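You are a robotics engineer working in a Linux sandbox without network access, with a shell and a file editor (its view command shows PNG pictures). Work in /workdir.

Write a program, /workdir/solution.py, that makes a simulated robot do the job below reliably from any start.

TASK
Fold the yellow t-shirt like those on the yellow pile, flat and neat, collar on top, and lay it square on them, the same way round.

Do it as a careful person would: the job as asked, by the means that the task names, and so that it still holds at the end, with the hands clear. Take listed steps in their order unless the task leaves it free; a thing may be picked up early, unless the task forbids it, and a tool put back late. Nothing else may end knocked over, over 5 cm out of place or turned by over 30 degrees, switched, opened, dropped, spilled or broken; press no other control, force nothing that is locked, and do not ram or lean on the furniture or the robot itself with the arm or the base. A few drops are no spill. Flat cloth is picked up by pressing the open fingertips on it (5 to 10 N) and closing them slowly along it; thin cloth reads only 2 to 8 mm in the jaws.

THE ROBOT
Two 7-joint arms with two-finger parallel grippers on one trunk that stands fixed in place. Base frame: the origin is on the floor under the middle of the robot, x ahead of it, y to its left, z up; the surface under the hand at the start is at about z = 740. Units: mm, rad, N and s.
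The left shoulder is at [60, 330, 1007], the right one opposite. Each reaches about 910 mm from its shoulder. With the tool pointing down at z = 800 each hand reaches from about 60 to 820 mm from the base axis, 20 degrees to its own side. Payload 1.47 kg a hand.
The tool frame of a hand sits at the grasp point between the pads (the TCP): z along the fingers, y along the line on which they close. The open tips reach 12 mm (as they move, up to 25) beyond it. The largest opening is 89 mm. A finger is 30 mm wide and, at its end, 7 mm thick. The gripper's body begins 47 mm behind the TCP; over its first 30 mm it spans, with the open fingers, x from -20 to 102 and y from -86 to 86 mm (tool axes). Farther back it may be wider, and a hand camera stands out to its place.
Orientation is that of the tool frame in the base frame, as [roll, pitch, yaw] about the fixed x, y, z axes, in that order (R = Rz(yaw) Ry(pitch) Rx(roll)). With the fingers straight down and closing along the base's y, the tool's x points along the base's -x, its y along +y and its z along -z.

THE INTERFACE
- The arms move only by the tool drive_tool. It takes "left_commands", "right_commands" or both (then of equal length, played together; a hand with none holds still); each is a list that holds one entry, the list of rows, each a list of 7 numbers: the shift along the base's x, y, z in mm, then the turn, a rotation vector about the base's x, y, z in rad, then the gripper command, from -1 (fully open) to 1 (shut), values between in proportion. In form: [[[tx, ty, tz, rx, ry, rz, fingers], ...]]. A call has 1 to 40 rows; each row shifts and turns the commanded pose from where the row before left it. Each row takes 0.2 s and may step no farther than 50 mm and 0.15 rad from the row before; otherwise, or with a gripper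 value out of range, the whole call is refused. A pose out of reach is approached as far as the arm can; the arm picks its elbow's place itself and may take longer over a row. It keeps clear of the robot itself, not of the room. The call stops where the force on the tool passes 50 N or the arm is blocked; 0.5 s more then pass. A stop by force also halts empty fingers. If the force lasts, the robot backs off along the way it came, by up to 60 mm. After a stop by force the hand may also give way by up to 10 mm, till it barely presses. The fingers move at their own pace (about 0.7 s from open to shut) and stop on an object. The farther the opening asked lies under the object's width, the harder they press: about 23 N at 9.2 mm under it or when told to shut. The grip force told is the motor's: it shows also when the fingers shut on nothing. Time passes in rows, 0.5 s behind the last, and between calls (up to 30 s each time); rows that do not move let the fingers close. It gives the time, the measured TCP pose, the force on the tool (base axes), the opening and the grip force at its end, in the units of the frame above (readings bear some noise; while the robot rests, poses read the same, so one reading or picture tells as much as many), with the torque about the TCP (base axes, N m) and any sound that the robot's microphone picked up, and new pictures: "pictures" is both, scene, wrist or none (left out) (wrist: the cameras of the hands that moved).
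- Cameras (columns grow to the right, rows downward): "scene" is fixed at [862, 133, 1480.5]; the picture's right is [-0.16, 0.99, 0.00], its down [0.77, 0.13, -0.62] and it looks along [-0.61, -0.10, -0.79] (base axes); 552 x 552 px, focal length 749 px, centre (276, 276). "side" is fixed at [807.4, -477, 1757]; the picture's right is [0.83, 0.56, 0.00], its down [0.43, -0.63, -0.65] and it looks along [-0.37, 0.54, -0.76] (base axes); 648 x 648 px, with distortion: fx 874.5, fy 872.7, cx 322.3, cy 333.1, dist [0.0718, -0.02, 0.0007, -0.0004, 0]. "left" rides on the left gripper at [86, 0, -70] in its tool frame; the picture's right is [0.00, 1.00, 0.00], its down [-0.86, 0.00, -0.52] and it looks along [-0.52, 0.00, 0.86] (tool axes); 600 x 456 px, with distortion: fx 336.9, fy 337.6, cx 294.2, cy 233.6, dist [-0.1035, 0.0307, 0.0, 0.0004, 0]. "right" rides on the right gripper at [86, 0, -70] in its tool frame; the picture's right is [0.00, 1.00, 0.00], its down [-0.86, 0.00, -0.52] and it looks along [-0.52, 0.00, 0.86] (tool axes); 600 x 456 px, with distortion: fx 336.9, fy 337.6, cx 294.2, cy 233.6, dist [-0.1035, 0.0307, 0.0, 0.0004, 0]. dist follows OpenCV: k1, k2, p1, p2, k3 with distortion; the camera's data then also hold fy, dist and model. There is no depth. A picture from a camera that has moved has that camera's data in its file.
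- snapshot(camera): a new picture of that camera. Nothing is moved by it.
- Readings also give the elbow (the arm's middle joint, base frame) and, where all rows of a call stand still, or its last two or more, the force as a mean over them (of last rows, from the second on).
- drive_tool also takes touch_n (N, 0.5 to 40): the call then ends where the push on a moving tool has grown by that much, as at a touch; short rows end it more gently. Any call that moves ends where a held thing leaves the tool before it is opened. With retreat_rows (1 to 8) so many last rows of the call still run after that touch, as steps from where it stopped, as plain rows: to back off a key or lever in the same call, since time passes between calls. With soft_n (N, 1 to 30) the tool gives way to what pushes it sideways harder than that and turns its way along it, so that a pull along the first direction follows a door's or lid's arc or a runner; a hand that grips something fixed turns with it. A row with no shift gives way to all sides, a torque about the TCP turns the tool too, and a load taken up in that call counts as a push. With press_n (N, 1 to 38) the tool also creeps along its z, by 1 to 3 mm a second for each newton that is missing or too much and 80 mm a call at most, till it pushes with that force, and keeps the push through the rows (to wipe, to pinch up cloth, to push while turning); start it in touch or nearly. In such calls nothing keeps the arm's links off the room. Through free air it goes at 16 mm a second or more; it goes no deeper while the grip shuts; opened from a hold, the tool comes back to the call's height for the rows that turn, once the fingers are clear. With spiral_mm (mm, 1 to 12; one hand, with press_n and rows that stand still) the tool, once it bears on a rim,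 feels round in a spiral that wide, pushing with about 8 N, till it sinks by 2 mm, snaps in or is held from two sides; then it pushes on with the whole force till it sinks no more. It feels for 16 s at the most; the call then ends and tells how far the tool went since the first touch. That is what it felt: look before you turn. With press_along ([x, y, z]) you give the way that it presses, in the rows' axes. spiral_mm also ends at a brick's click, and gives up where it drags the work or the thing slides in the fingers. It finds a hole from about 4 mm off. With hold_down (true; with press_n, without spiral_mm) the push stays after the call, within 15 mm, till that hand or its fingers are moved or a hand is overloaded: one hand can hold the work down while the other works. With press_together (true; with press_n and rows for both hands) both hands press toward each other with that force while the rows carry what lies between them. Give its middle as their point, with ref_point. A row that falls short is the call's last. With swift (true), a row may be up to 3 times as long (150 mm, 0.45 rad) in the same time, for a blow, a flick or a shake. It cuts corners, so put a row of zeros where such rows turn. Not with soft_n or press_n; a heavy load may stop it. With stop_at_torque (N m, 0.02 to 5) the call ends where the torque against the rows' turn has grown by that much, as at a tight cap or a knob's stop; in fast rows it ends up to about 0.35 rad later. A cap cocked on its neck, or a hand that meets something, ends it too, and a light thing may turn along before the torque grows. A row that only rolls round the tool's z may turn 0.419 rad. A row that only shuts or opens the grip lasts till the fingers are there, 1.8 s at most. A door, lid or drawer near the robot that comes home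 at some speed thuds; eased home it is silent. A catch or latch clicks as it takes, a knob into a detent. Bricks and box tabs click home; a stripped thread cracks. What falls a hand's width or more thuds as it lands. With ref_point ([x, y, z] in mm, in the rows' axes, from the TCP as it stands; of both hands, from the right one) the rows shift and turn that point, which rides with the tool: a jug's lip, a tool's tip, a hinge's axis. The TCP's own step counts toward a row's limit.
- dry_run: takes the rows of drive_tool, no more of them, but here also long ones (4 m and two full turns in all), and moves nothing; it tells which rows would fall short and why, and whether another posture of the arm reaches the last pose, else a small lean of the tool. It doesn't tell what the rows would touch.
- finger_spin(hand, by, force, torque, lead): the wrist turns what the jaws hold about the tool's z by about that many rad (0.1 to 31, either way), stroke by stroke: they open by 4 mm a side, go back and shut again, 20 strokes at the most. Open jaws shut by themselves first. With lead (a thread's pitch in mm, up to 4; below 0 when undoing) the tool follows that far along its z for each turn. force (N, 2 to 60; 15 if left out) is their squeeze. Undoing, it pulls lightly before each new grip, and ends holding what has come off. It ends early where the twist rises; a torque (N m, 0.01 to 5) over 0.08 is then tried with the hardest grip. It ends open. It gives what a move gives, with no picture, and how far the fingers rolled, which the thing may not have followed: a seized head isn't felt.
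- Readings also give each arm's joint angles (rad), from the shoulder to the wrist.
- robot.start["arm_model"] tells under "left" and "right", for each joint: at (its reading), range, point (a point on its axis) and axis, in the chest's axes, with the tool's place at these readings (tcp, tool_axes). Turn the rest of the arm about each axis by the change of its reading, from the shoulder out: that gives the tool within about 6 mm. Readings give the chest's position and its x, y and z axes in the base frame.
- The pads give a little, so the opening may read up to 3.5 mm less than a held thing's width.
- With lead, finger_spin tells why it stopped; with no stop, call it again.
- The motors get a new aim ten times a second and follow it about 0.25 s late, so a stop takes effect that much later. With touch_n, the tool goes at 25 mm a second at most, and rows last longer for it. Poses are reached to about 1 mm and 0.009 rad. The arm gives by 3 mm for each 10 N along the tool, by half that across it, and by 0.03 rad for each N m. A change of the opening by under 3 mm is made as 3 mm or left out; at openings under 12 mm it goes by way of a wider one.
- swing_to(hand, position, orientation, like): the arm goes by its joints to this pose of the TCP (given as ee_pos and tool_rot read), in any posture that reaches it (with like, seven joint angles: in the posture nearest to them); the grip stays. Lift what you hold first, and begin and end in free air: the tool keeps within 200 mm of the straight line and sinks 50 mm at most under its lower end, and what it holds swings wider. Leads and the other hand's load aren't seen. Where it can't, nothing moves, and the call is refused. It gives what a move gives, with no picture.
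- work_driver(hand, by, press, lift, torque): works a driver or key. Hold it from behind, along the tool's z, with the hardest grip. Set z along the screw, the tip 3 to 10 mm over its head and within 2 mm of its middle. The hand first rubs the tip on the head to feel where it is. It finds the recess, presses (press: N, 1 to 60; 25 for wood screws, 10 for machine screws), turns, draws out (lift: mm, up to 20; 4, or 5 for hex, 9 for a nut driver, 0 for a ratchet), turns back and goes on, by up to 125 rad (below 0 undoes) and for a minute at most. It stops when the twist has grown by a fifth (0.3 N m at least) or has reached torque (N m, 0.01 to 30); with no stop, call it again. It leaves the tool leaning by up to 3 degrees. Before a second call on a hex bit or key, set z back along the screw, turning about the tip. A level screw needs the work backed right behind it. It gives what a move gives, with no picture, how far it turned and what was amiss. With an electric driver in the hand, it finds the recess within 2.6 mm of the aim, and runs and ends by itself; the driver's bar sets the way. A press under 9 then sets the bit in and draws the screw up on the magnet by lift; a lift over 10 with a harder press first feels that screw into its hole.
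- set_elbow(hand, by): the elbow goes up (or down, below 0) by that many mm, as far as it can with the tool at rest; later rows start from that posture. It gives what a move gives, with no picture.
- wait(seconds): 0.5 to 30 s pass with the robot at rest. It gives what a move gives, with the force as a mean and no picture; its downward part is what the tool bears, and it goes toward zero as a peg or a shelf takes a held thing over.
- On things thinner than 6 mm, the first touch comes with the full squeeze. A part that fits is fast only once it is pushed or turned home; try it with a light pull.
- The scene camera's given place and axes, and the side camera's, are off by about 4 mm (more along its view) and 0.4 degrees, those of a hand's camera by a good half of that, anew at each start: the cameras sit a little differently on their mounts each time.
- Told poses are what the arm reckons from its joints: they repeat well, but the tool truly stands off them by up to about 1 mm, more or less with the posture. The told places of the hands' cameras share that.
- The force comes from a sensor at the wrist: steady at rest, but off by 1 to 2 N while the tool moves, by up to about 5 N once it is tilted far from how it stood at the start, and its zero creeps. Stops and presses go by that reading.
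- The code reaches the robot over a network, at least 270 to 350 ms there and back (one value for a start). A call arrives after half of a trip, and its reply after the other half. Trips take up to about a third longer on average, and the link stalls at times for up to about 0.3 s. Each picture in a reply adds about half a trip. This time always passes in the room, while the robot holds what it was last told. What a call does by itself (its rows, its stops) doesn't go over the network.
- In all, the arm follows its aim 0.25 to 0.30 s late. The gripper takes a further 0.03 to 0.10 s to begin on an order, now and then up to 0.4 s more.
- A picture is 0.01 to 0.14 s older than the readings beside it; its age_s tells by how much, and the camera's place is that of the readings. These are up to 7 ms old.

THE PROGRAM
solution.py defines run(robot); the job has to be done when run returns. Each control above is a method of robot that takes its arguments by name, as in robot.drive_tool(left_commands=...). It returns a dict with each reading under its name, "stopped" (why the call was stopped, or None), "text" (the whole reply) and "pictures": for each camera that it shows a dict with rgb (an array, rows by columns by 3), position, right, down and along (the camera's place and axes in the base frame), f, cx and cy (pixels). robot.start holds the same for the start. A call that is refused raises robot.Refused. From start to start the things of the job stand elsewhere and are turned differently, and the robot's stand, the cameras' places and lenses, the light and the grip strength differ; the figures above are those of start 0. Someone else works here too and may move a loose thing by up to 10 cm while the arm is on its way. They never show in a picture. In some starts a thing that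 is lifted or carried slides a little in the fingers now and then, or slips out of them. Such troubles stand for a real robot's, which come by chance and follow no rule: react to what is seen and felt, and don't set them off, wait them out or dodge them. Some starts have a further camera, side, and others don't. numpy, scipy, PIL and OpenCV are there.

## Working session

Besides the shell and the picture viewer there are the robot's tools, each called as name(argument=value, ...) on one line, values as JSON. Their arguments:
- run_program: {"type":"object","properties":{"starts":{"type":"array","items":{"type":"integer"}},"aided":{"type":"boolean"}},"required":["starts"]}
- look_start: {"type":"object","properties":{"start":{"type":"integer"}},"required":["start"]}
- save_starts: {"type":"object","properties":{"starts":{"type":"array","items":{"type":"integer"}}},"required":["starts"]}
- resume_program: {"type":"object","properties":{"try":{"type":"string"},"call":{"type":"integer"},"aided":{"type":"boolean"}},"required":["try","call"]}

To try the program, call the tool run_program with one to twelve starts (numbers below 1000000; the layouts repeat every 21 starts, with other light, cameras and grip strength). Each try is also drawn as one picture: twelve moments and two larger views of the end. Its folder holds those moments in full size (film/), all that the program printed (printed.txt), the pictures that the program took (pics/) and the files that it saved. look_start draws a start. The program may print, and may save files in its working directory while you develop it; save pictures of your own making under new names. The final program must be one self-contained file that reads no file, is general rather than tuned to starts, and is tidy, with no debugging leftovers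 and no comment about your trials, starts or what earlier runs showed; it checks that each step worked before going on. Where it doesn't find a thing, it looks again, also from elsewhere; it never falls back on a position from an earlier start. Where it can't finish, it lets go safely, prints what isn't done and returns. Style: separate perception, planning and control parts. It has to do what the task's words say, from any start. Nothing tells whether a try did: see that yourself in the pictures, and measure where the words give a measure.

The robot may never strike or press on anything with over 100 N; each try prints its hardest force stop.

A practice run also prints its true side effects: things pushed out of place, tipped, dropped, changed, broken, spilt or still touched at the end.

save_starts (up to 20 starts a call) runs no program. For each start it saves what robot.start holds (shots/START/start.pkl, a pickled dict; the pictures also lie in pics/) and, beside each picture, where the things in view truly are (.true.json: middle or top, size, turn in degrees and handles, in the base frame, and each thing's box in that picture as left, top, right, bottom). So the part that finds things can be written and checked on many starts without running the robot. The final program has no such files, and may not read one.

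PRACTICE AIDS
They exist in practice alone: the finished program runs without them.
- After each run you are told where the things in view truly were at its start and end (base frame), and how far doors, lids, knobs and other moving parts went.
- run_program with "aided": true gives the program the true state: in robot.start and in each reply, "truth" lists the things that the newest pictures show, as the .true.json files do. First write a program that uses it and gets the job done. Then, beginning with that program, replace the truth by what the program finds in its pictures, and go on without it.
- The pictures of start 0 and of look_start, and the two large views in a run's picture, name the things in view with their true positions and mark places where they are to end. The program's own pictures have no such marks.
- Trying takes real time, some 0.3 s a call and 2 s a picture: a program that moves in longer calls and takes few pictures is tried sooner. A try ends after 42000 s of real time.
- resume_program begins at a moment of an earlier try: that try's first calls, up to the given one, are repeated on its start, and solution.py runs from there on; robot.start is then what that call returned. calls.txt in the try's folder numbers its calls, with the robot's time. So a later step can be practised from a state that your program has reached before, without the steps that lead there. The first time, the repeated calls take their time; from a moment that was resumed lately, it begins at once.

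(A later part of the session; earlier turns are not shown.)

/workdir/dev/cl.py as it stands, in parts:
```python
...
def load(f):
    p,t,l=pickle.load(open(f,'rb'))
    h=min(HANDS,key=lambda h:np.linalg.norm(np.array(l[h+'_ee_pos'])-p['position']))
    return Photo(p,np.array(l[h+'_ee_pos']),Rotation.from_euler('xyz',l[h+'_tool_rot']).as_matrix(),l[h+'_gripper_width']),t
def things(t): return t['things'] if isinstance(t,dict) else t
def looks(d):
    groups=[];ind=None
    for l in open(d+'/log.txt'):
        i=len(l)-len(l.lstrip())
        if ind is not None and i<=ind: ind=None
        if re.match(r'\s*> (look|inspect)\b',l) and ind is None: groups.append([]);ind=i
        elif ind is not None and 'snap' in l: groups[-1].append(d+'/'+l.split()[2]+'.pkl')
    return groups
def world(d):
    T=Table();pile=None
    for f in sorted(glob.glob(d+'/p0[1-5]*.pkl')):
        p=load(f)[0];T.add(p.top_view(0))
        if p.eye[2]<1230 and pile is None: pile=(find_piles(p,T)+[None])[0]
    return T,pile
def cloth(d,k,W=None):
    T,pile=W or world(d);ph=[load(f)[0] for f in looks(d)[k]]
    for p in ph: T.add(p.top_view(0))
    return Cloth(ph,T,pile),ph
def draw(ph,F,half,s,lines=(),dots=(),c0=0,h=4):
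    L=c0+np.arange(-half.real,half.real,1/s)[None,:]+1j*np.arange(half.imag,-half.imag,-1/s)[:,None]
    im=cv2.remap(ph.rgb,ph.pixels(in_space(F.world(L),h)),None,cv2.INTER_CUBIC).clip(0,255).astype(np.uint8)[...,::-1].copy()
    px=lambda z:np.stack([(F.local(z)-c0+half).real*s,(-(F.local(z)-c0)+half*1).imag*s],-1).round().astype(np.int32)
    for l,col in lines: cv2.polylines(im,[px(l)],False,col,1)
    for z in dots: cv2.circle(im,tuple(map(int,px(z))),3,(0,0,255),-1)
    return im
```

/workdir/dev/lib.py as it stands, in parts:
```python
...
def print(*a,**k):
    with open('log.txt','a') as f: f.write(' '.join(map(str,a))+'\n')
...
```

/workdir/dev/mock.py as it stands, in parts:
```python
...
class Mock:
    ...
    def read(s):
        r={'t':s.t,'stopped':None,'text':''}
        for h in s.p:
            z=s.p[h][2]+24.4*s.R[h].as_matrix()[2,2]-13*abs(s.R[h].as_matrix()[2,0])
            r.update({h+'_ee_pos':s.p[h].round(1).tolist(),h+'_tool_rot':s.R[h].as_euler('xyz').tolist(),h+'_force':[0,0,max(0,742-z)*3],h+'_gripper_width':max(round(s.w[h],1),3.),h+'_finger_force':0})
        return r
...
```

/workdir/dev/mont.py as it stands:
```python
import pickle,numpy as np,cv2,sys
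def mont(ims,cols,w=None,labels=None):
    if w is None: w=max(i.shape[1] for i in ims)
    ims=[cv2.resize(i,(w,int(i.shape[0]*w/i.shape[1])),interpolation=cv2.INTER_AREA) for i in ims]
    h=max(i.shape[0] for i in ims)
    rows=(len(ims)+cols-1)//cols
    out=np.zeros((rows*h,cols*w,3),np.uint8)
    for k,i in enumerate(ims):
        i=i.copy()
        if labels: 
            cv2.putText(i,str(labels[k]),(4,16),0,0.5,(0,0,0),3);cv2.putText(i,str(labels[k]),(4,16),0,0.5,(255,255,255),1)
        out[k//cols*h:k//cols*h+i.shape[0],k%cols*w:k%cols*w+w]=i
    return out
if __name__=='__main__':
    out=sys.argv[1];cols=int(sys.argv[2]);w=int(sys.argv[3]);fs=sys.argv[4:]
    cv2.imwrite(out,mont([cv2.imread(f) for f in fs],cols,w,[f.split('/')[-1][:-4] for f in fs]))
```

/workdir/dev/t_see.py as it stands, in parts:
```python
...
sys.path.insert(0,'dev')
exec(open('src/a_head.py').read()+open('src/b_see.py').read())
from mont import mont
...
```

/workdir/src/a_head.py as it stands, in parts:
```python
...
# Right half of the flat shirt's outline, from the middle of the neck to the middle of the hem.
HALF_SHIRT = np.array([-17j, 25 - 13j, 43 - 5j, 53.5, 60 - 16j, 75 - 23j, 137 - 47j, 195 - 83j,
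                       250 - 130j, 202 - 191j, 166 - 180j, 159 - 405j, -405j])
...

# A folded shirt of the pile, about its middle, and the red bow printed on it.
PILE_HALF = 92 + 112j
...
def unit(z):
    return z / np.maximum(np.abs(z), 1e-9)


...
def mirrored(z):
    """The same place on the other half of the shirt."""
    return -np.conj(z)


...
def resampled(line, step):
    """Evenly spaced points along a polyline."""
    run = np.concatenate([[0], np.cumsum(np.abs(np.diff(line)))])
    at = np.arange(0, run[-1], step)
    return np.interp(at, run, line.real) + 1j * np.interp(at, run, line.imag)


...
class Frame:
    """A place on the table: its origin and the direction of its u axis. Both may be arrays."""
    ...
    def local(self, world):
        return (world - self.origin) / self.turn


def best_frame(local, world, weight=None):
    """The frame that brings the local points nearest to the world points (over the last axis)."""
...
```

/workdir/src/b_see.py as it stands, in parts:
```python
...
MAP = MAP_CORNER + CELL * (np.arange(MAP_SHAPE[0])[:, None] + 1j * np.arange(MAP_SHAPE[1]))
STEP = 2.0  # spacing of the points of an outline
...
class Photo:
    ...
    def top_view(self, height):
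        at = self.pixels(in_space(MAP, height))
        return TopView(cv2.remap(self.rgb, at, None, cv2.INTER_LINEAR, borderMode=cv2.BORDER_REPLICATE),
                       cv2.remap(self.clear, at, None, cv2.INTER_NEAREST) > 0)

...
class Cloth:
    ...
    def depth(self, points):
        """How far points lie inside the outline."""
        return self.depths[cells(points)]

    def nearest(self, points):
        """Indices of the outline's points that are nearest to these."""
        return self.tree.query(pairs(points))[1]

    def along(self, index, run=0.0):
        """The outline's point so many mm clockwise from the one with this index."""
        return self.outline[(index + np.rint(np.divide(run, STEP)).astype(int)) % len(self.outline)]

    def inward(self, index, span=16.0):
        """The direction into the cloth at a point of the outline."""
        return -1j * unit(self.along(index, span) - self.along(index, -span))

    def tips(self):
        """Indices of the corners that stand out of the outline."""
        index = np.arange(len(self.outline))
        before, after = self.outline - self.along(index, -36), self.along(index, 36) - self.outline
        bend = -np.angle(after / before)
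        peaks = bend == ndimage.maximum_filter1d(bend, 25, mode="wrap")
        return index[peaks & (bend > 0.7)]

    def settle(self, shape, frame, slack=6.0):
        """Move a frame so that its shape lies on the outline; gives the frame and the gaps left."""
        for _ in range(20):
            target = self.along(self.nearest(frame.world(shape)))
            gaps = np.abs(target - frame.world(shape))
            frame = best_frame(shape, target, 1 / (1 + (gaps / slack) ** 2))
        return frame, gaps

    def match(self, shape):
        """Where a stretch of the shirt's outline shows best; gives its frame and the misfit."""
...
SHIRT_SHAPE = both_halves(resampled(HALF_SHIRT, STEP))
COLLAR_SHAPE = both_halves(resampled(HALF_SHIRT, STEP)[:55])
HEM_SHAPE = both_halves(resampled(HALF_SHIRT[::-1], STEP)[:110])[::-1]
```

View /workdir/view/a.png

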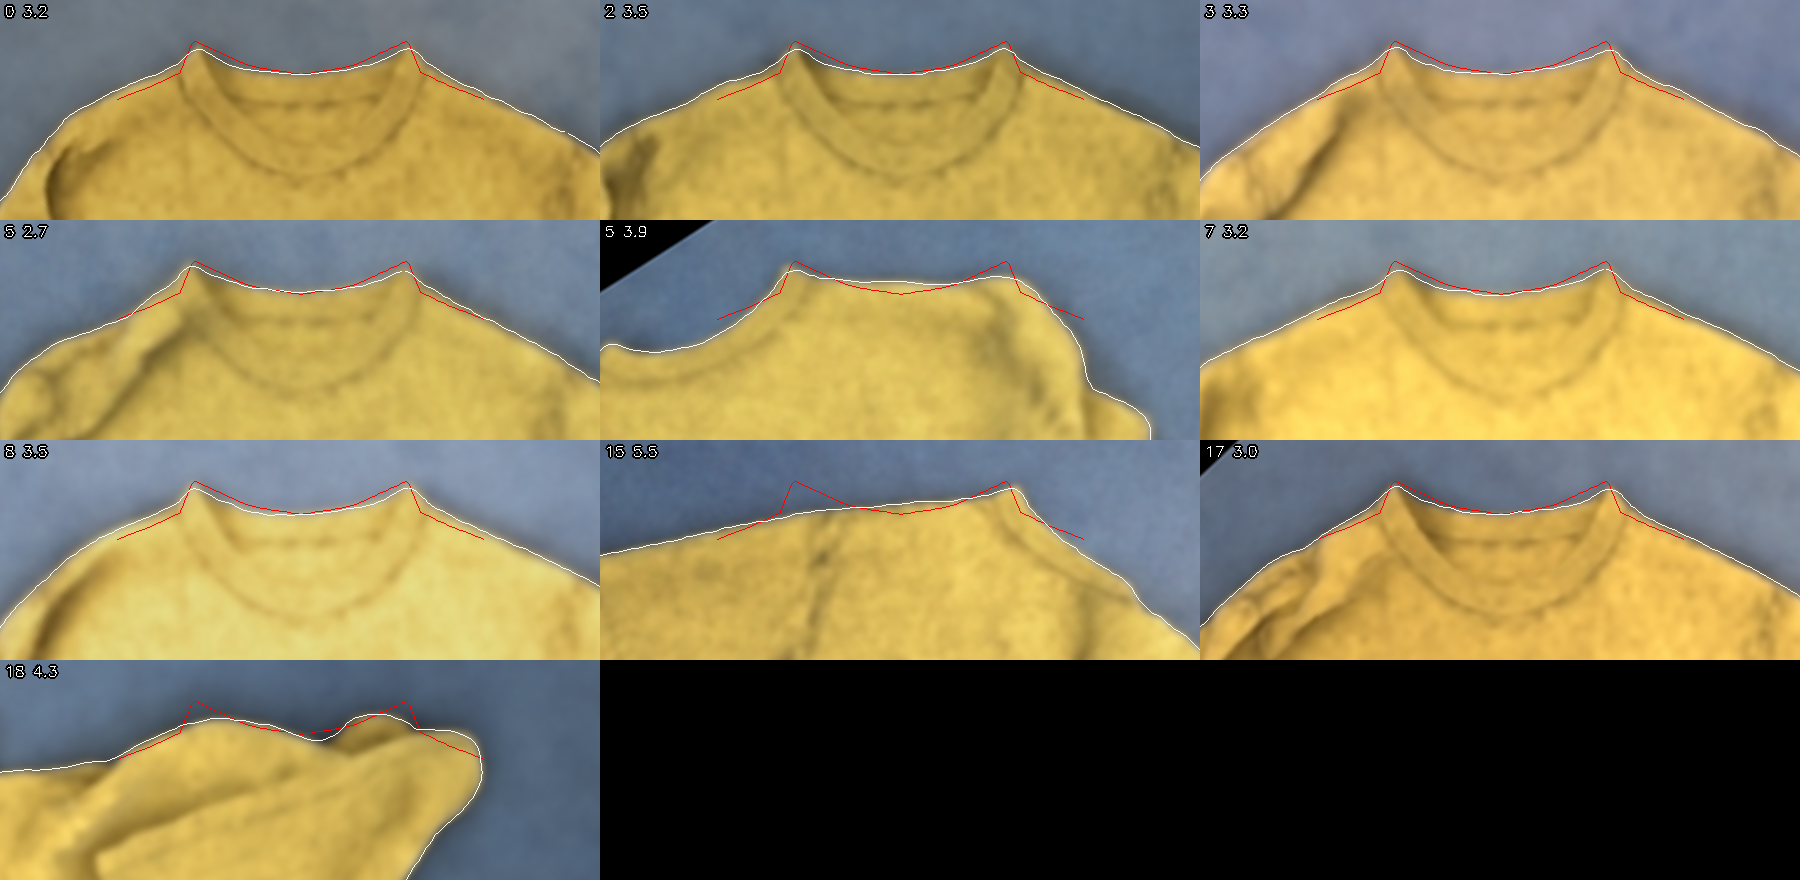

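```bash
cd /workdir && cat > dev/t3.py <<'EOF'
exec(open('dev/cl.py').read())
np.set_printoptions(precision=1,suppress=True,linewidth=200)
for s in (2,7,0):
    c,ph=cloth(f'runs/010_start{s}',1);F,m=c.match(COLLAR_SHAPE);o=F.local(c.outline)
    top=o[(o.imag>-140)&(abs(o.real)<240)]
    print(s,np.array([[top[abs(top.real-sg*u)<1.5].imag.max(initial=-999) for u in (0,15,30,40,48,53,58,64,72,90,115,140,170,200,225)] for sg in (1,-1)]))
    print('  bow',F.local(MAP[ph[0].top_view(4).red&c.mask].mean()), 'tips',[np.round(x) for x in F.local(c.along(c.tips()))])
ims=[];lab=[]
for s in (2,3,5,7,8,17):
    c,ph=cloth(f'runs/010_start{s}',2);F,m=c.match(HEM_SHAPE)
    ims.append(draw(ph[0],F,290+240j,1,[(F.world(SHIRT_SHAPE),(0,0,255))],c.along(c.tips()),c0=-205j));lab.append(f'{s} {m:.1f}')
cv2.imwrite('view/a.png',mont(ims,3,labels=lab))
EOF
python dev/t3.py | sed 's/np.complex128//g'
```

```text
2 [[ -17.   -15.3  -12.7   -9.2   -4.3   -3.8   -6.5  -11.7  -16.3  -24.6  -36.3  -49.4  -65.3  -86.7 -112.4]
 [ -17.   -16.7  -14.2  -10.6   -4.9   -4.7   -6.4  -11.6  -16.4  -21.4  -33.9  -45.   -78.7  -98.1 -999. ]]
  bow (-1.1221506270005237-120.19002904130123j) tips [(52-4j), (241-138j), (196-198j), (134-384j), (74-415j), (-216-110j), (-51-5j)]
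7 [[ -17.4  -15.6  -12.3   -9.9   -5.2   -4.3   -5.8  -12.6  -16.6  -24.9  -36.1  -49.4  -68.7 -101.3 -137.1]
 [ -17.4  -15.6  -14.1   -9.4   -5.3   -5.    -8.   -12.9  -16.7  -23.4  -35.7  -47.1  -83.3 -102.2 -999. ]]
  bow (1.1151997572832102-120.66558988590423j) tips [(53-4j), (231-151j), (190-201j), (132-383j), (71-410j), (-205-112j), (-52-5j)]
0 [[ -16.9  -15.3  -13.2   -9.6   -6.2   -4.    -5.3  -10.9  -16.3  -25.1  -36.8  -49.4  -68.6  -91.9 -117.6]
 [ -16.9  -15.7  -13.9   -9.5   -5.3   -5.2   -7.3  -12.4  -17.   -24.1  -37.2  -65.8  -98.8 -113.6 -999. ]]
  bow (-1.0632308768808862-121.25173584776401j) tips [(239-143j), (186-206j), (67-425j), (-201-115j), (-51-5j), (54-4j)]
```

View /workdir/view/a.png

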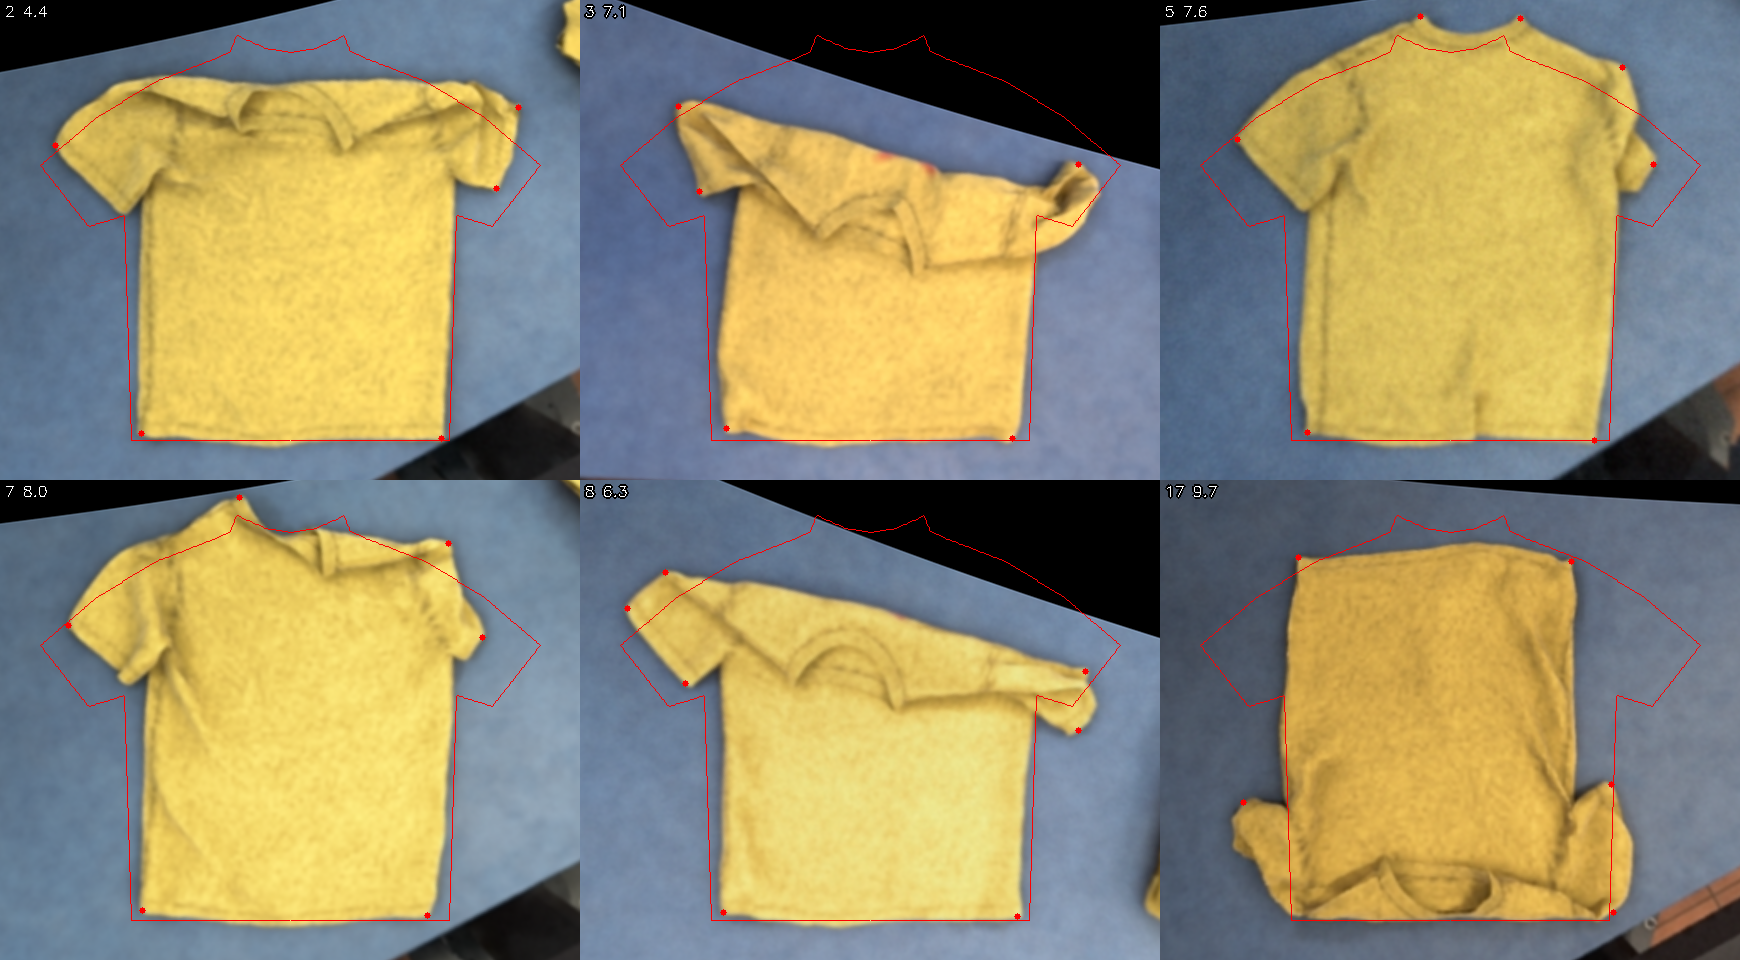

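```bash
cd /workdir && python - <<'EOF'
s=open('src/a_head.py').read()
a=s.index('HALF_SHIRT =');b=s.index('# A folded shirt')
s=s[:a]+'''HALF_SHIRT = np.array([-13j, 15 - 12j, 30 - 9j, 40 - 5.5j, 49 - 0.5j, 54, 58 - 2.5j, 64 - 8j, 72 - 12.5j, 90 - 20j,
                       115 - 32j, 140 - 45j, 170 - 63j, 200 - 86j, 242 - 131j, 190 - 197j, 157 - 168j, 153 - 418j, -422j])
SHIRT_LENGTH = 421.0
HEM_HALF = 152.0

'''+s[b:]
open('src/a_head.py','w').write(s)

s=open('src/b_see.py').read()
a=s.index('    def settle(')
s=s[:a]+'''    def settle(self, shape, frame):
        """Move a frame so that its shape lies on the outline; gives the frame and the misfit."""
        for _ in range(20):
            index = self.nearest(frame.world(shape))
            gaps = np.abs(self.along(index) - frame.world(shape))
            frame = best_frame(shape, self.along(index), 1 / (1 + (gaps / 6) ** 2))
        askew = np.angle(-1j * frame.turn * (shape[6:] - shape[:-6]) / self.inward(index[3:-3], 6))
        return frame, float(np.sqrt(np.mean(gaps ** 2) + np.mean((10 * askew) ** 2)))

    def collar(self):
        """The shirt's frame as its collar gives it, if the collar lies out in the open."""
        runs = self.along(np.arange(len(self.outline))[:, None], STEP * np.arange(len(COLLAR_SHAPE)))
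        frames = best_frame(COLLAR_SHAPE, runs)
        rough = np.abs(frames.origin[:, None] + frames.turn[:, None] * COLLAR_SHAPE - runs).mean(1)
        dips = np.flatnonzero(rough == ndimage.minimum_filter1d(rough, 15, mode="wrap"))
        fits = [self.settle(COLLAR_SHAPE, Frame(frames.origin[i], frames.turn[i])) for i in dips[np.argsort(rough[dips])[:8]]]
        fits = [fit for fit in fits if fit[1] < 3.6 and self.depth(fit[0].world(CHEST)).min() > 0]
        return min(fits, key=lambda fit: fit[1])[0] if fits else None

    def hem(self):
        """The hem's corners, right and left as seen with the collar upward, if the hem lies out in the open."""
        found = []
        tips = self.tips()
        for first in tips:
            for second in tips:
                right, left = self.along(first), self.along(second)
                run = STEP * ((second - first) % len(self.outline))
                if not 1.7 * HEM_HALF < abs(right - left) < 2.2 * HEM_HALF or run > 1.2 * abs(right - left):
                    continue
                frame = Frame((right + left) / 2, unit(right - left))
                edge = frame.local(self.along(first, np.arange(0, run, 10))).imag
                up = np.arange(40, 170, 20)
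                sides = np.append(frame.local(self.along(first, -up)), mirrored(frame.local(self.along(second, up))))
                misfit = max(np.abs(edge).max(), 0.7 * np.abs(sides.real - abs(right - left) / 2).max())
                if misfit < 26 and sides.imag.min() > 15:
                    found.append((misfit, right, left))
        return min(found, key=lambda hem: hem[0])[1:] if found else None

    def flat_frame(self):
        """The shirt's frame if it lies spread out with its back up."""
        collar, hem = self.collar(), self.hem()
        if collar is None or hem is None or self.print_area > 150:
            return None
        spine = collar.origin - (hem[0] + hem[1]) / 2
        frame = Frame(collar.origin, -1j * unit(spine))
        askew = max(abs(np.angle(collar.turn / frame.turn)), abs(np.angle((hem[0] - hem[1]) / frame.turn)))
        spread = (abs(abs(spine) - SHIRT_LENGTH) < 22 and askew < 0.13 and abs(hem[0] - hem[1]) > 2 * HEM_HALF - 32
                  and self.depth(frame.world(TRUNK)).min() > -9 and self.depth(frame.world(SHIRT_SHAPE)).max() < 45)
        return frame if spread else None

    def edge(self, frame, side, levels):
        """How far the cloth reaches to one side of a frame at these values of v."""
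        local = frame.local(self.outline)
        near = np.abs(local.imag - np.asarray(levels)[:, None]) < 3
        return np.where(near, side * local.real, 0).max(1)


def both_halves(half):
    """A stretch of outline from the right half of it, which begins on the shirt's middle line."""
    return np.concatenate([mirrored(half[:0:-1]), half])


HALF_SHAPE = resampled(HALF_SHIRT, STEP)
SHIRT_SHAPE = both_halves(HALF_SHAPE)
COLLAR_SHAPE = both_halves(HALF_SHAPE[:43])
CHEST = both_halves(np.array([-190j, 60 - 170j, 70 - 110j, 70 - 50j]))
TRUNK = both_halves(np.array([-15j, 54, 90 - 21j, 120 - 38j, 140 - 80j, 146 - 170j, 143 - 250j, 142 - 330j, 135 - 400j]))

'''
open('src/b_see.py','w').write(s)
EOF
cat > dev/t2.py <<'EOF'
exec(open('dev/cl.py').read())
for d in sorted(glob.glob(f'runs/{sys.argv[1]}_start*')):
    W=world(d)
    if W[1] is None: continue
    print(d[14:],end=': ')
    for k in range(len(looks(d))):
        c,ph=cloth(d,k,W);F=c.collar();h=c.hem();t=load(looks(d)[k][0])[1];s=[x for x in things(t or []) if 'school' in x['name']]
        print(k,'C%.1f'%c.settle(COLLAR_SHAPE,F)[1] if F else '-','e%.0f'%abs(F.world(-13j)-complex(*s[0]['neck'][:2])) if F and s else '','H%.0f'%abs(h[0]-h[1]) if h else '-','FLAT' if c.flat_frame() else '',end=' | ')
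    print()
EOF
python dev/t2.py 010
```

```text
0: 0 -  -  | 1 C0.8 e4 -  | 
1: 0 -  -  | 
13: 0 -  -  | 
15: 0 -  -  | 1 -  -  | 
17: 0 -  -  | 1 C1.3 e5 -  | 2 -  H273  | 
18: 0 -  -  | 1 -  -  | 
2: 0 -  -  | 1 C0.8 e5 -  | 2 -  H301  | 
3: 0 -  -  | 1 C1.2 e2 -  | 2 -  H287  | 
5: 0 -  -  | 1 C1.2 e6 -  | 2 C2.4 e7 H286 FLAT | 
7: 0 -  -  | 1 C1.0 e3 -  | 2 C3.5 e111 H284  | 
8: 0 -  -  | 1 C1.0 e3 -  | 2 -  H293  | 
```

```bash
cd /workdir && ls && ls src dev && wc -l src/* && cat src/a_head.py src/b_see.py
```

```text
__pycache__
dev
pics
runs
shots
solution.py
src
start0
view
dev:
build.sh
cl.py
e1.py
e2.py
e3.py
e4.py
e5.py
e6.py
hooks.py
lay.py
lib.py
mock.py
mock_script.py
mont.py
ov.py
sheet.py
t16.py
t2.py
t3.py
t_pile.py
t_see.py
t_tip.py
v1.py

src:
a_head.py
b_see.py
c_plan.py
d_ctrl.py
e_job.py
   89 src/a_head.py
  269 src/b_see.py
  182 src/c_plan.py
  126 src/d_ctrl.py
  197 src/e_job.py
  863 total
"""Spread the crumpled t-shirt, fold it like those on the pile and lay it on them.

Points on the table are complex numbers, x + iy in the base frame, in mm.
A shirt's own frame has u across it and v towards its collar, written u + iv.
"""
from dataclasses import dataclass

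import cv2
import numpy as np
from scipy import ndimage
from scipy.spatial import cKDTree
from scipy.spatial.transform import Rotation

HANDS = ("left", "right")
TABLE_Z = 740.0
PILE_HEIGHT = 41.0

# Right half of the flat shirt's outline, from the middle of the neck to the middle of the hem.
HALF_SHIRT = np.array([-13j, 15 - 12j, 30 - 9j, 40 - 5.5j, 49 - 0.5j, 54, 58 - 2.5j, 64 - 8j, 72 - 12.5j, 90 - 20j,
                       115 - 32j, 140 - 45j, 170 - 63j, 200 - 86j, 242 - 131j, 190 - 197j, 157 - 168j, 153 - 418j, -422j])
SHIRT_LENGTH = 421.0
HEM_HALF = 152.0

# A folded shirt of the pile, about its middle, and the red bow printed on it.
PILE_HALF = 92 + 112j
BOW_PLACE = -5.0 - 11.0j
BOW_AREA = 1450.0


class Setback(Exception):
    """A step did not work; the job goes on from a fresh look at the shirt."""


# ======================================================================================
# Geometry
# ======================================================================================

def unit(z):
    return z / np.maximum(np.abs(z), 1e-9)


def pairs(z):
    """Complex points as an array of (x, y)."""
    return np.stack([np.real(z), np.imag(z)], -1)


def in_space(z, height):
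    """Complex points at a height over the table as an array of (x, y, z)."""
    return np.stack(np.broadcast_arrays(np.real(z), np.imag(z), TABLE_Z + height), -1)


def mirrored(z):
    """The same place on the other half of the shirt."""
    return -np.conj(z)


def box(half):
    """Corners of the rectangle about the origin that has this corner."""
    return np.array([half, mirrored(half), -half, np.conj(half)])


def resampled(line, step):
    """Evenly spaced points along a polyline."""
    run = np.concatenate([[0], np.cumsum(np.abs(np.diff(line)))])
    at = np.arange(0, run[-1], step)
    return np.interp(at, run, line.real) + 1j * np.interp(at, run, line.imag)


@dataclass
class Frame:
    """A place on the table: its origin and the direction of its u axis. Both may be arrays."""
    origin: complex
    turn: complex

    def world(self, local):
        return self.origin + self.turn * local

    def local(self, world):
        return (world - self.origin) / self.turn


def best_frame(local, world, weight=None):
    """The frame that brings the local points nearest to the world points (over the last axis)."""
    weight = np.ones(np.shape(local)[-1]) if weight is None else weight
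    a = np.average(local, -1, weight)
    b = np.average(world, -1, weight)
    turn = unit(np.sum(weight * np.conj(local - a[..., None]) * (world - b[..., None]), -1))
    return Frame(b - turn * a, turn)


# ======================================================================================
# Perception
# ======================================================================================

CELL = 2.0
MAP_CORNER = 100 - 1000j
MAP_SHAPE = (550, 1000)
MAP = MAP_CORNER + CELL * (np.arange(MAP_SHAPE[0])[:, None] + 1j * np.arange(MAP_SHAPE[1]))
STEP = 2.0  # spacing of the points of an outline


def cells(z):
    """Row and column of the map for points on the table."""
    z = (z - MAP_CORNER) / CELL
    return (np.clip(np.rint(np.real(z)).astype(int), 0, MAP_SHAPE[0] - 1),
            np.clip(np.rint(np.imag(z)).astype(int), 0, MAP_SHAPE[1] - 1))


def hull_mask(points):
    mask = np.zeros(MAP_SHAPE, np.uint8)
    corners = np.stack(cells(points)[::-1], -1).astype(np.int32)
    return cv2.fillConvexPoly(mask, cv2.convexHull(corners), 1) > 0


def morphed(mask, operation, size):
    shape = cv2.getStructuringElement(cv2.MORPH_ELLIPSE, (size, size))
    return cv2.morphologyEx(mask.astype(np.uint8), operation, shape) > 0


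def depth_in(mask):
    """How far each cell lies inside the mask, in mm; below zero outside it."""
    inner = cv2.distanceTransform(mask.astype(np.uint8), cv2.DIST_L2, 5)
    outer = cv2.distanceTransform((~mask).astype(np.uint8), cv2.DIST_L2, 5)
    return CELL * np.where(mask, inner - 0.5, 0.5 - outer)


def blobs(mask, least_area):
    """Connected parts of a mask, the largest first."""
    count, labels, stats, _ = cv2.connectedComponentsWithStats(mask.astype(np.uint8))
    areas = stats[1:, cv2.CC_STAT_AREA] * CELL ** 2
    return [labels == i + 1 for i in np.argsort(-areas) if areas[i] >= least_area]


class Photo:
    """A hand camera's picture, which can be laid out on the map at any height over the table."""

    def __init__(self, picture, tcp, axes, opening):
        self.picture = picture
        self.eye = np.asarray(picture["position"], float)
        self.rgb = cv2.GaussianBlur(picture["rgb"].astype(np.float32), (0, 0), 0.7)
        self.clear = np.ones(self.rgb.shape[:2], np.uint8)
        tip = finger_reach(opening) + 3
        for side in (-1, 1):
            finger = [(x, side * (opening / 2 + y), z) for x in (-18, 18)
                      for y, z in ((-4, tip), (12, tip), (-4, -55), (48, -55), (48, -30))]
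            outline = cv2.convexHull(self.pixels(tcp + np.array(finger) @ axes.T).astype(np.int32))
            cv2.fillConvexPoly(self.clear, outline, 0)

    def pixels(self, points):
        p = self.picture
        ray = points - self.eye
        depth = np.maximum(ray @ p["along"], 1.0)
        x = np.clip(ray @ p["right"] / depth, -1.4, 1.4)
        y = np.clip(ray @ p["down"] / depth, -1.4, 1.4)
        k1, k2, p1, p2, k3 = p.get("dist", np.zeros(5))
        r2 = x * x + y * y
        gain = 1 + r2 * (k1 + r2 * (k2 + r2 * k3))
        column = p["f"] * (x * gain + 2 * p1 * x * y + p2 * (r2 + 2 * x * x)) + p["cx"]
        row = p.get("fy", p["f"]) * (y * gain + p1 * (r2 + 2 * y * y) + 2 * p2 * x * y) + p["cy"]
        return np.stack([column, row], -1).astype(np.float32)

    def top_view(self, height):
        at = self.pixels(in_space(MAP, height))
        return TopView(cv2.remap(self.rgb, at, None, cv2.INTER_LINEAR, borderMode=cv2.BORDER_REPLICATE),
                       cv2.remap(self.clear, at, None, cv2.INTER_NEAREST) > 0)

    def hidden_by(self, corners, height):
        """The part of the table that a block with these corners covers or hides."""
        foot = self.eye[0] + 1j * self.eye[1]
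        above = self.eye[2] - TABLE_Z
        return hull_mask(np.concatenate([corners, foot + (corners - foot) * above / (above - height)]))


class TopView:
    """Colours on the map, sorted into yellow cloth, red print and blue table."""

    def __init__(self, rgb, seen):
        self.rgb, self.seen = rgb, seen
        r, g, b = np.moveaxis(rgb, -1, 0) + 1.0
        self.warmth = (r - b) / (r + b)
        warm = seen & (self.warmth > 0.15) & (r > 45)
        green = g / r
        yellowish = warm & (green > 0.72) & (green < 1.1)
        usual = np.median(green[yellowish]) if yellowish.sum() > 2000 else 0.85
        self.yellow = warm & (green > 0.82 * usual) & (green < 1.1)
        self.red = warm & (green < 0.74 * usual)
        self.blue = seen & (self.warmth < -0.05) & (b > g) & (b > 45)


class Table:
    """The part of the table top that has been seen so far."""

    def __init__(self):
        self.top = np.zeros(MAP_SHAPE, bool)
        self.margins = None

    def add(self, view):
        for part in blobs(morphed(view.blue, cv2.MORPH_OPEN, 11), 60000)[:1]:
            self.top = hull_mask(MAP[morphed(self.top | part, cv2.MORPH_GRADIENT, 3) & (self.top | part)])
            self.margins = depth_in(self.top)

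    def margin(self, points):
        """How far points lie inside the table's edge."""
        return self.margins[cells(points)]


def find_piles(photo, table):
    """Frames of all that looks like the pile's top shirt: a whole bow on a rectangle of cloth."""
    view = photo.top_view(PILE_HEIGHT)
    found = []
    for bow in blobs(morphed(view.red & table.top, cv2.MORPH_CLOSE, 3), 0.7 * BOW_AREA):
        points = MAP[bow]
        if len(points) * CELL ** 2 > 1.35 * BOW_AREA or not view.seen[morphed(bow, cv2.MORPH_DILATE, 5)].all():
            continue
        across = np.sqrt(unit(np.mean((points - points.mean()) ** 2)))
        frames = [Frame(points.mean() - turn * BOW_PLACE, turn) for turn in (across, -across)]
        lettering = (np.arange(-50, 51, 2)[:, None] + 1j * np.arange(-76, -52, 2)).ravel()
        if not all(view.seen[cells(frame.world(lettering))].mean() > 0.9 for frame in frames):
            continue
        frame = min(frames, key=lambda f: np.percentile(view.warmth[cells(f.world(lettering))], 15))
        rim = np.append(box(PILE_HALF), PILE_HALF)
        inside, outside = (cells(frame.world(resampled(rim * scale, 4))) for scale in (0.75, 1.35))
        if view.blue[inside].mean() < 0.03 and view.yellow[outside].mean() < 0.45:
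            found.append(frame)
    return found


class Cloth:
    """The loose shirt as it lies on the table, from one or more pictures."""

    def __init__(self, photos, table, pile):
        cloth, red, known, behind_pile = (np.zeros(MAP_SHAPE, bool) for _ in range(4))
        self.rgb = np.zeros(MAP_SHAPE + (3,), np.float32)
        for photo in photos:
            view = photo.top_view(4.0)
            hidden = photo.hidden_by(pile.world(box(PILE_HALF + 12 + 12j)), PILE_HEIGHT)
            new = view.seen & ~hidden & ~known
            cloth |= new & view.yellow
            red |= new & view.red & table.top
            self.rgb[new] = view.rgb[new]
            known |= new
            behind_pile |= hidden
        parts = blobs(morphed(cloth & (table.margins > -40), cv2.MORPH_OPEN, 3), 6000)
        parts = [part for part in parts if table.top[part].mean() > 0.4]
        self.found = bool(parts)
        if not self.found:
            return
        self.mask = ndimage.binary_fill_holes(morphed(parts[0] | (red & hull_mask(MAP[parts[0]])), cv2.MORPH_CLOSE, 3))
        self.depths = depth_in(self.mask)
        self.area = self.mask.sum() * CELL ** 2
        self.middle = MAP[self.mask].mean()
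        self.print_area = (red & self.mask).sum() * CELL ** 2
        self.unseen = MAP[morphed(self.mask, cv2.MORPH_DILATE, 5) & ~known & ~behind_pile]
        self.outline = self.traced()
        self.tree = cKDTree(pairs(self.outline))

    def traced(self):
        """The outline, clockwise as seen from above."""
        contours, _ = cv2.findContours(self.mask.astype(np.uint8), cv2.RETR_EXTERNAL, cv2.CHAIN_APPROX_NONE)
        columns, rows = max(contours, key=len)[:, 0].T
        line = ndimage.gaussian_filter1d(MAP[rows, columns], 1.0, mode="wrap")
        if np.sum(np.imag(np.conj(line) * np.roll(line, -1))) > 0:
            line = line[::-1]
        line = line + 0.5j * CELL * unit(np.roll(line, -1) - np.roll(line, 1))
        return resampled(np.append(line, line[0]), STEP)

    def depth(self, points):
        """How far points lie inside the outline."""
        return self.depths[cells(points)]

    def nearest(self, points):
        """Indices of the outline's points that are nearest to these."""
        return self.tree.query(pairs(points))[1]

    def along(self, index, run=0.0):
        """The outline's point so many mm clockwise from the one with this index."""
        return self.outline[(index + np.rint(np.divide(run, STEP)).astype(int)) % len(self.outline)]

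    def inward(self, index, span=16.0):
        """The direction into the cloth at a point of the outline."""
        return -1j * unit(self.along(index, span) - self.along(index, -span))

    def tips(self):
        """Indices of the corners that stand out of the outline."""
        index = np.arange(len(self.outline))
        before, after = self.outline - self.along(index, -36), self.along(index, 36) - self.outline
        bend = -np.angle(after / before)
        peaks = bend == ndimage.maximum_filter1d(bend, 25, mode="wrap")
        return index[peaks & (bend > 0.7)]

    def settle(self, shape, frame):
        """Move a frame so that its shape lies on the outline; gives the frame and the misfit."""
        for _ in range(20):
            index = self.nearest(frame.world(shape))
            gaps = np.abs(self.along(index) - frame.world(shape))
            frame = best_frame(shape, self.along(index), 1 / (1 + (gaps / 6) ** 2))
        askew = np.angle(-1j * frame.turn * (shape[6:] - shape[:-6]) / self.inward(index[3:-3], 6))
        return frame, float(np.sqrt(np.mean(gaps ** 2) + np.mean((10 * askew) ** 2)))

    def collar(self):
        """The shirt's frame as its collar gives it, if the collar lies out in the open."""
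        runs = self.along(np.arange(len(self.outline))[:, None], STEP * np.arange(len(COLLAR_SHAPE)))
        frames = best_frame(COLLAR_SHAPE, runs)
        rough = np.abs(frames.origin[:, None] + frames.turn[:, None] * COLLAR_SHAPE - runs).mean(1)
        dips = np.flatnonzero(rough == ndimage.minimum_filter1d(rough, 15, mode="wrap"))
        fits = [self.settle(COLLAR_SHAPE, Frame(frames.origin[i], frames.turn[i])) for i in dips[np.argsort(rough[dips])[:8]]]
        fits = [fit for fit in fits if fit[1] < 3.6 and self.depth(fit[0].world(CHEST)).min() > 0]
        return min(fits, key=lambda fit: fit[1])[0] if fits else None

    def hem(self):
        """The hem's corners, right and left as seen with the collar upward, if the hem lies out in the open."""
        found = []
        tips = self.tips()
        for first in tips:
            for second in tips:
                right, left = self.along(first), self.along(second)
                run = STEP * ((second - first) % len(self.outline))
                if not 1.7 * HEM_HALF < abs(right - left) < 2.2 * HEM_HALF or run > 1.2 * abs(right - left):
                    continue
                frame = Frame((right + left) / 2, unit(right - left))
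                edge = frame.local(self.along(first, np.arange(0, run, 10))).imag
                up = np.arange(40, 170, 20)
                sides = np.append(frame.local(self.along(first, -up)), mirrored(frame.local(self.along(second, up))))
                misfit = max(np.abs(edge).max(), 0.7 * np.abs(sides.real - abs(right - left) / 2).max())
                if misfit < 26 and sides.imag.min() > 15:
                    found.append((misfit, right, left))
        return min(found, key=lambda hem: hem[0])[1:] if found else None

    def flat_frame(self):
        """The shirt's frame if it lies spread out with its back up."""
        collar, hem = self.collar(), self.hem()
        if collar is None or hem is None or self.print_area > 150:
            return None
        spine = collar.origin - (hem[0] + hem[1]) / 2
        frame = Frame(collar.origin, -1j * unit(spine))
        askew = max(abs(np.angle(collar.turn / frame.turn)), abs(np.angle((hem[0] - hem[1]) / frame.turn)))
        spread = (abs(abs(spine) - SHIRT_LENGTH) < 22 and askew < 0.13 and abs(hem[0] - hem[1]) > 2 * HEM_HALF - 32
                  and self.depth(frame.world(TRUNK)).min() > -9 and self.depth(frame.world(SHIRT_SHAPE)).max() < 45)
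        return frame if spread else None

    def edge(self, frame, side, levels):
        """How far the cloth reaches to one side of a frame at these values of v."""
        local = frame.local(self.outline)
        near = np.abs(local.imag - np.asarray(levels)[:, None]) < 3
        return np.where(near, side * local.real, 0).max(1)


def both_halves(half):
    """A stretch of outline from the right half of it, which begins on the shirt's middle line."""
    return np.concatenate([mirrored(half[:0:-1]), half])


HALF_SHAPE = resampled(HALF_SHIRT, STEP)
SHIRT_SHAPE = both_halves(HALF_SHAPE)
COLLAR_SHAPE = both_halves(HALF_SHAPE[:43])
CHEST = both_halves(np.array([-190j, 60 - 170j, 70 - 110j, 70 - 50j]))
TRUNK = both_halves(np.array([-15j, 54, 90 - 21j, 120 - 38j, 140 - 80j, 146 - 170j, 143 - 250j, 142 - 330j, 135 - 400j]))
```

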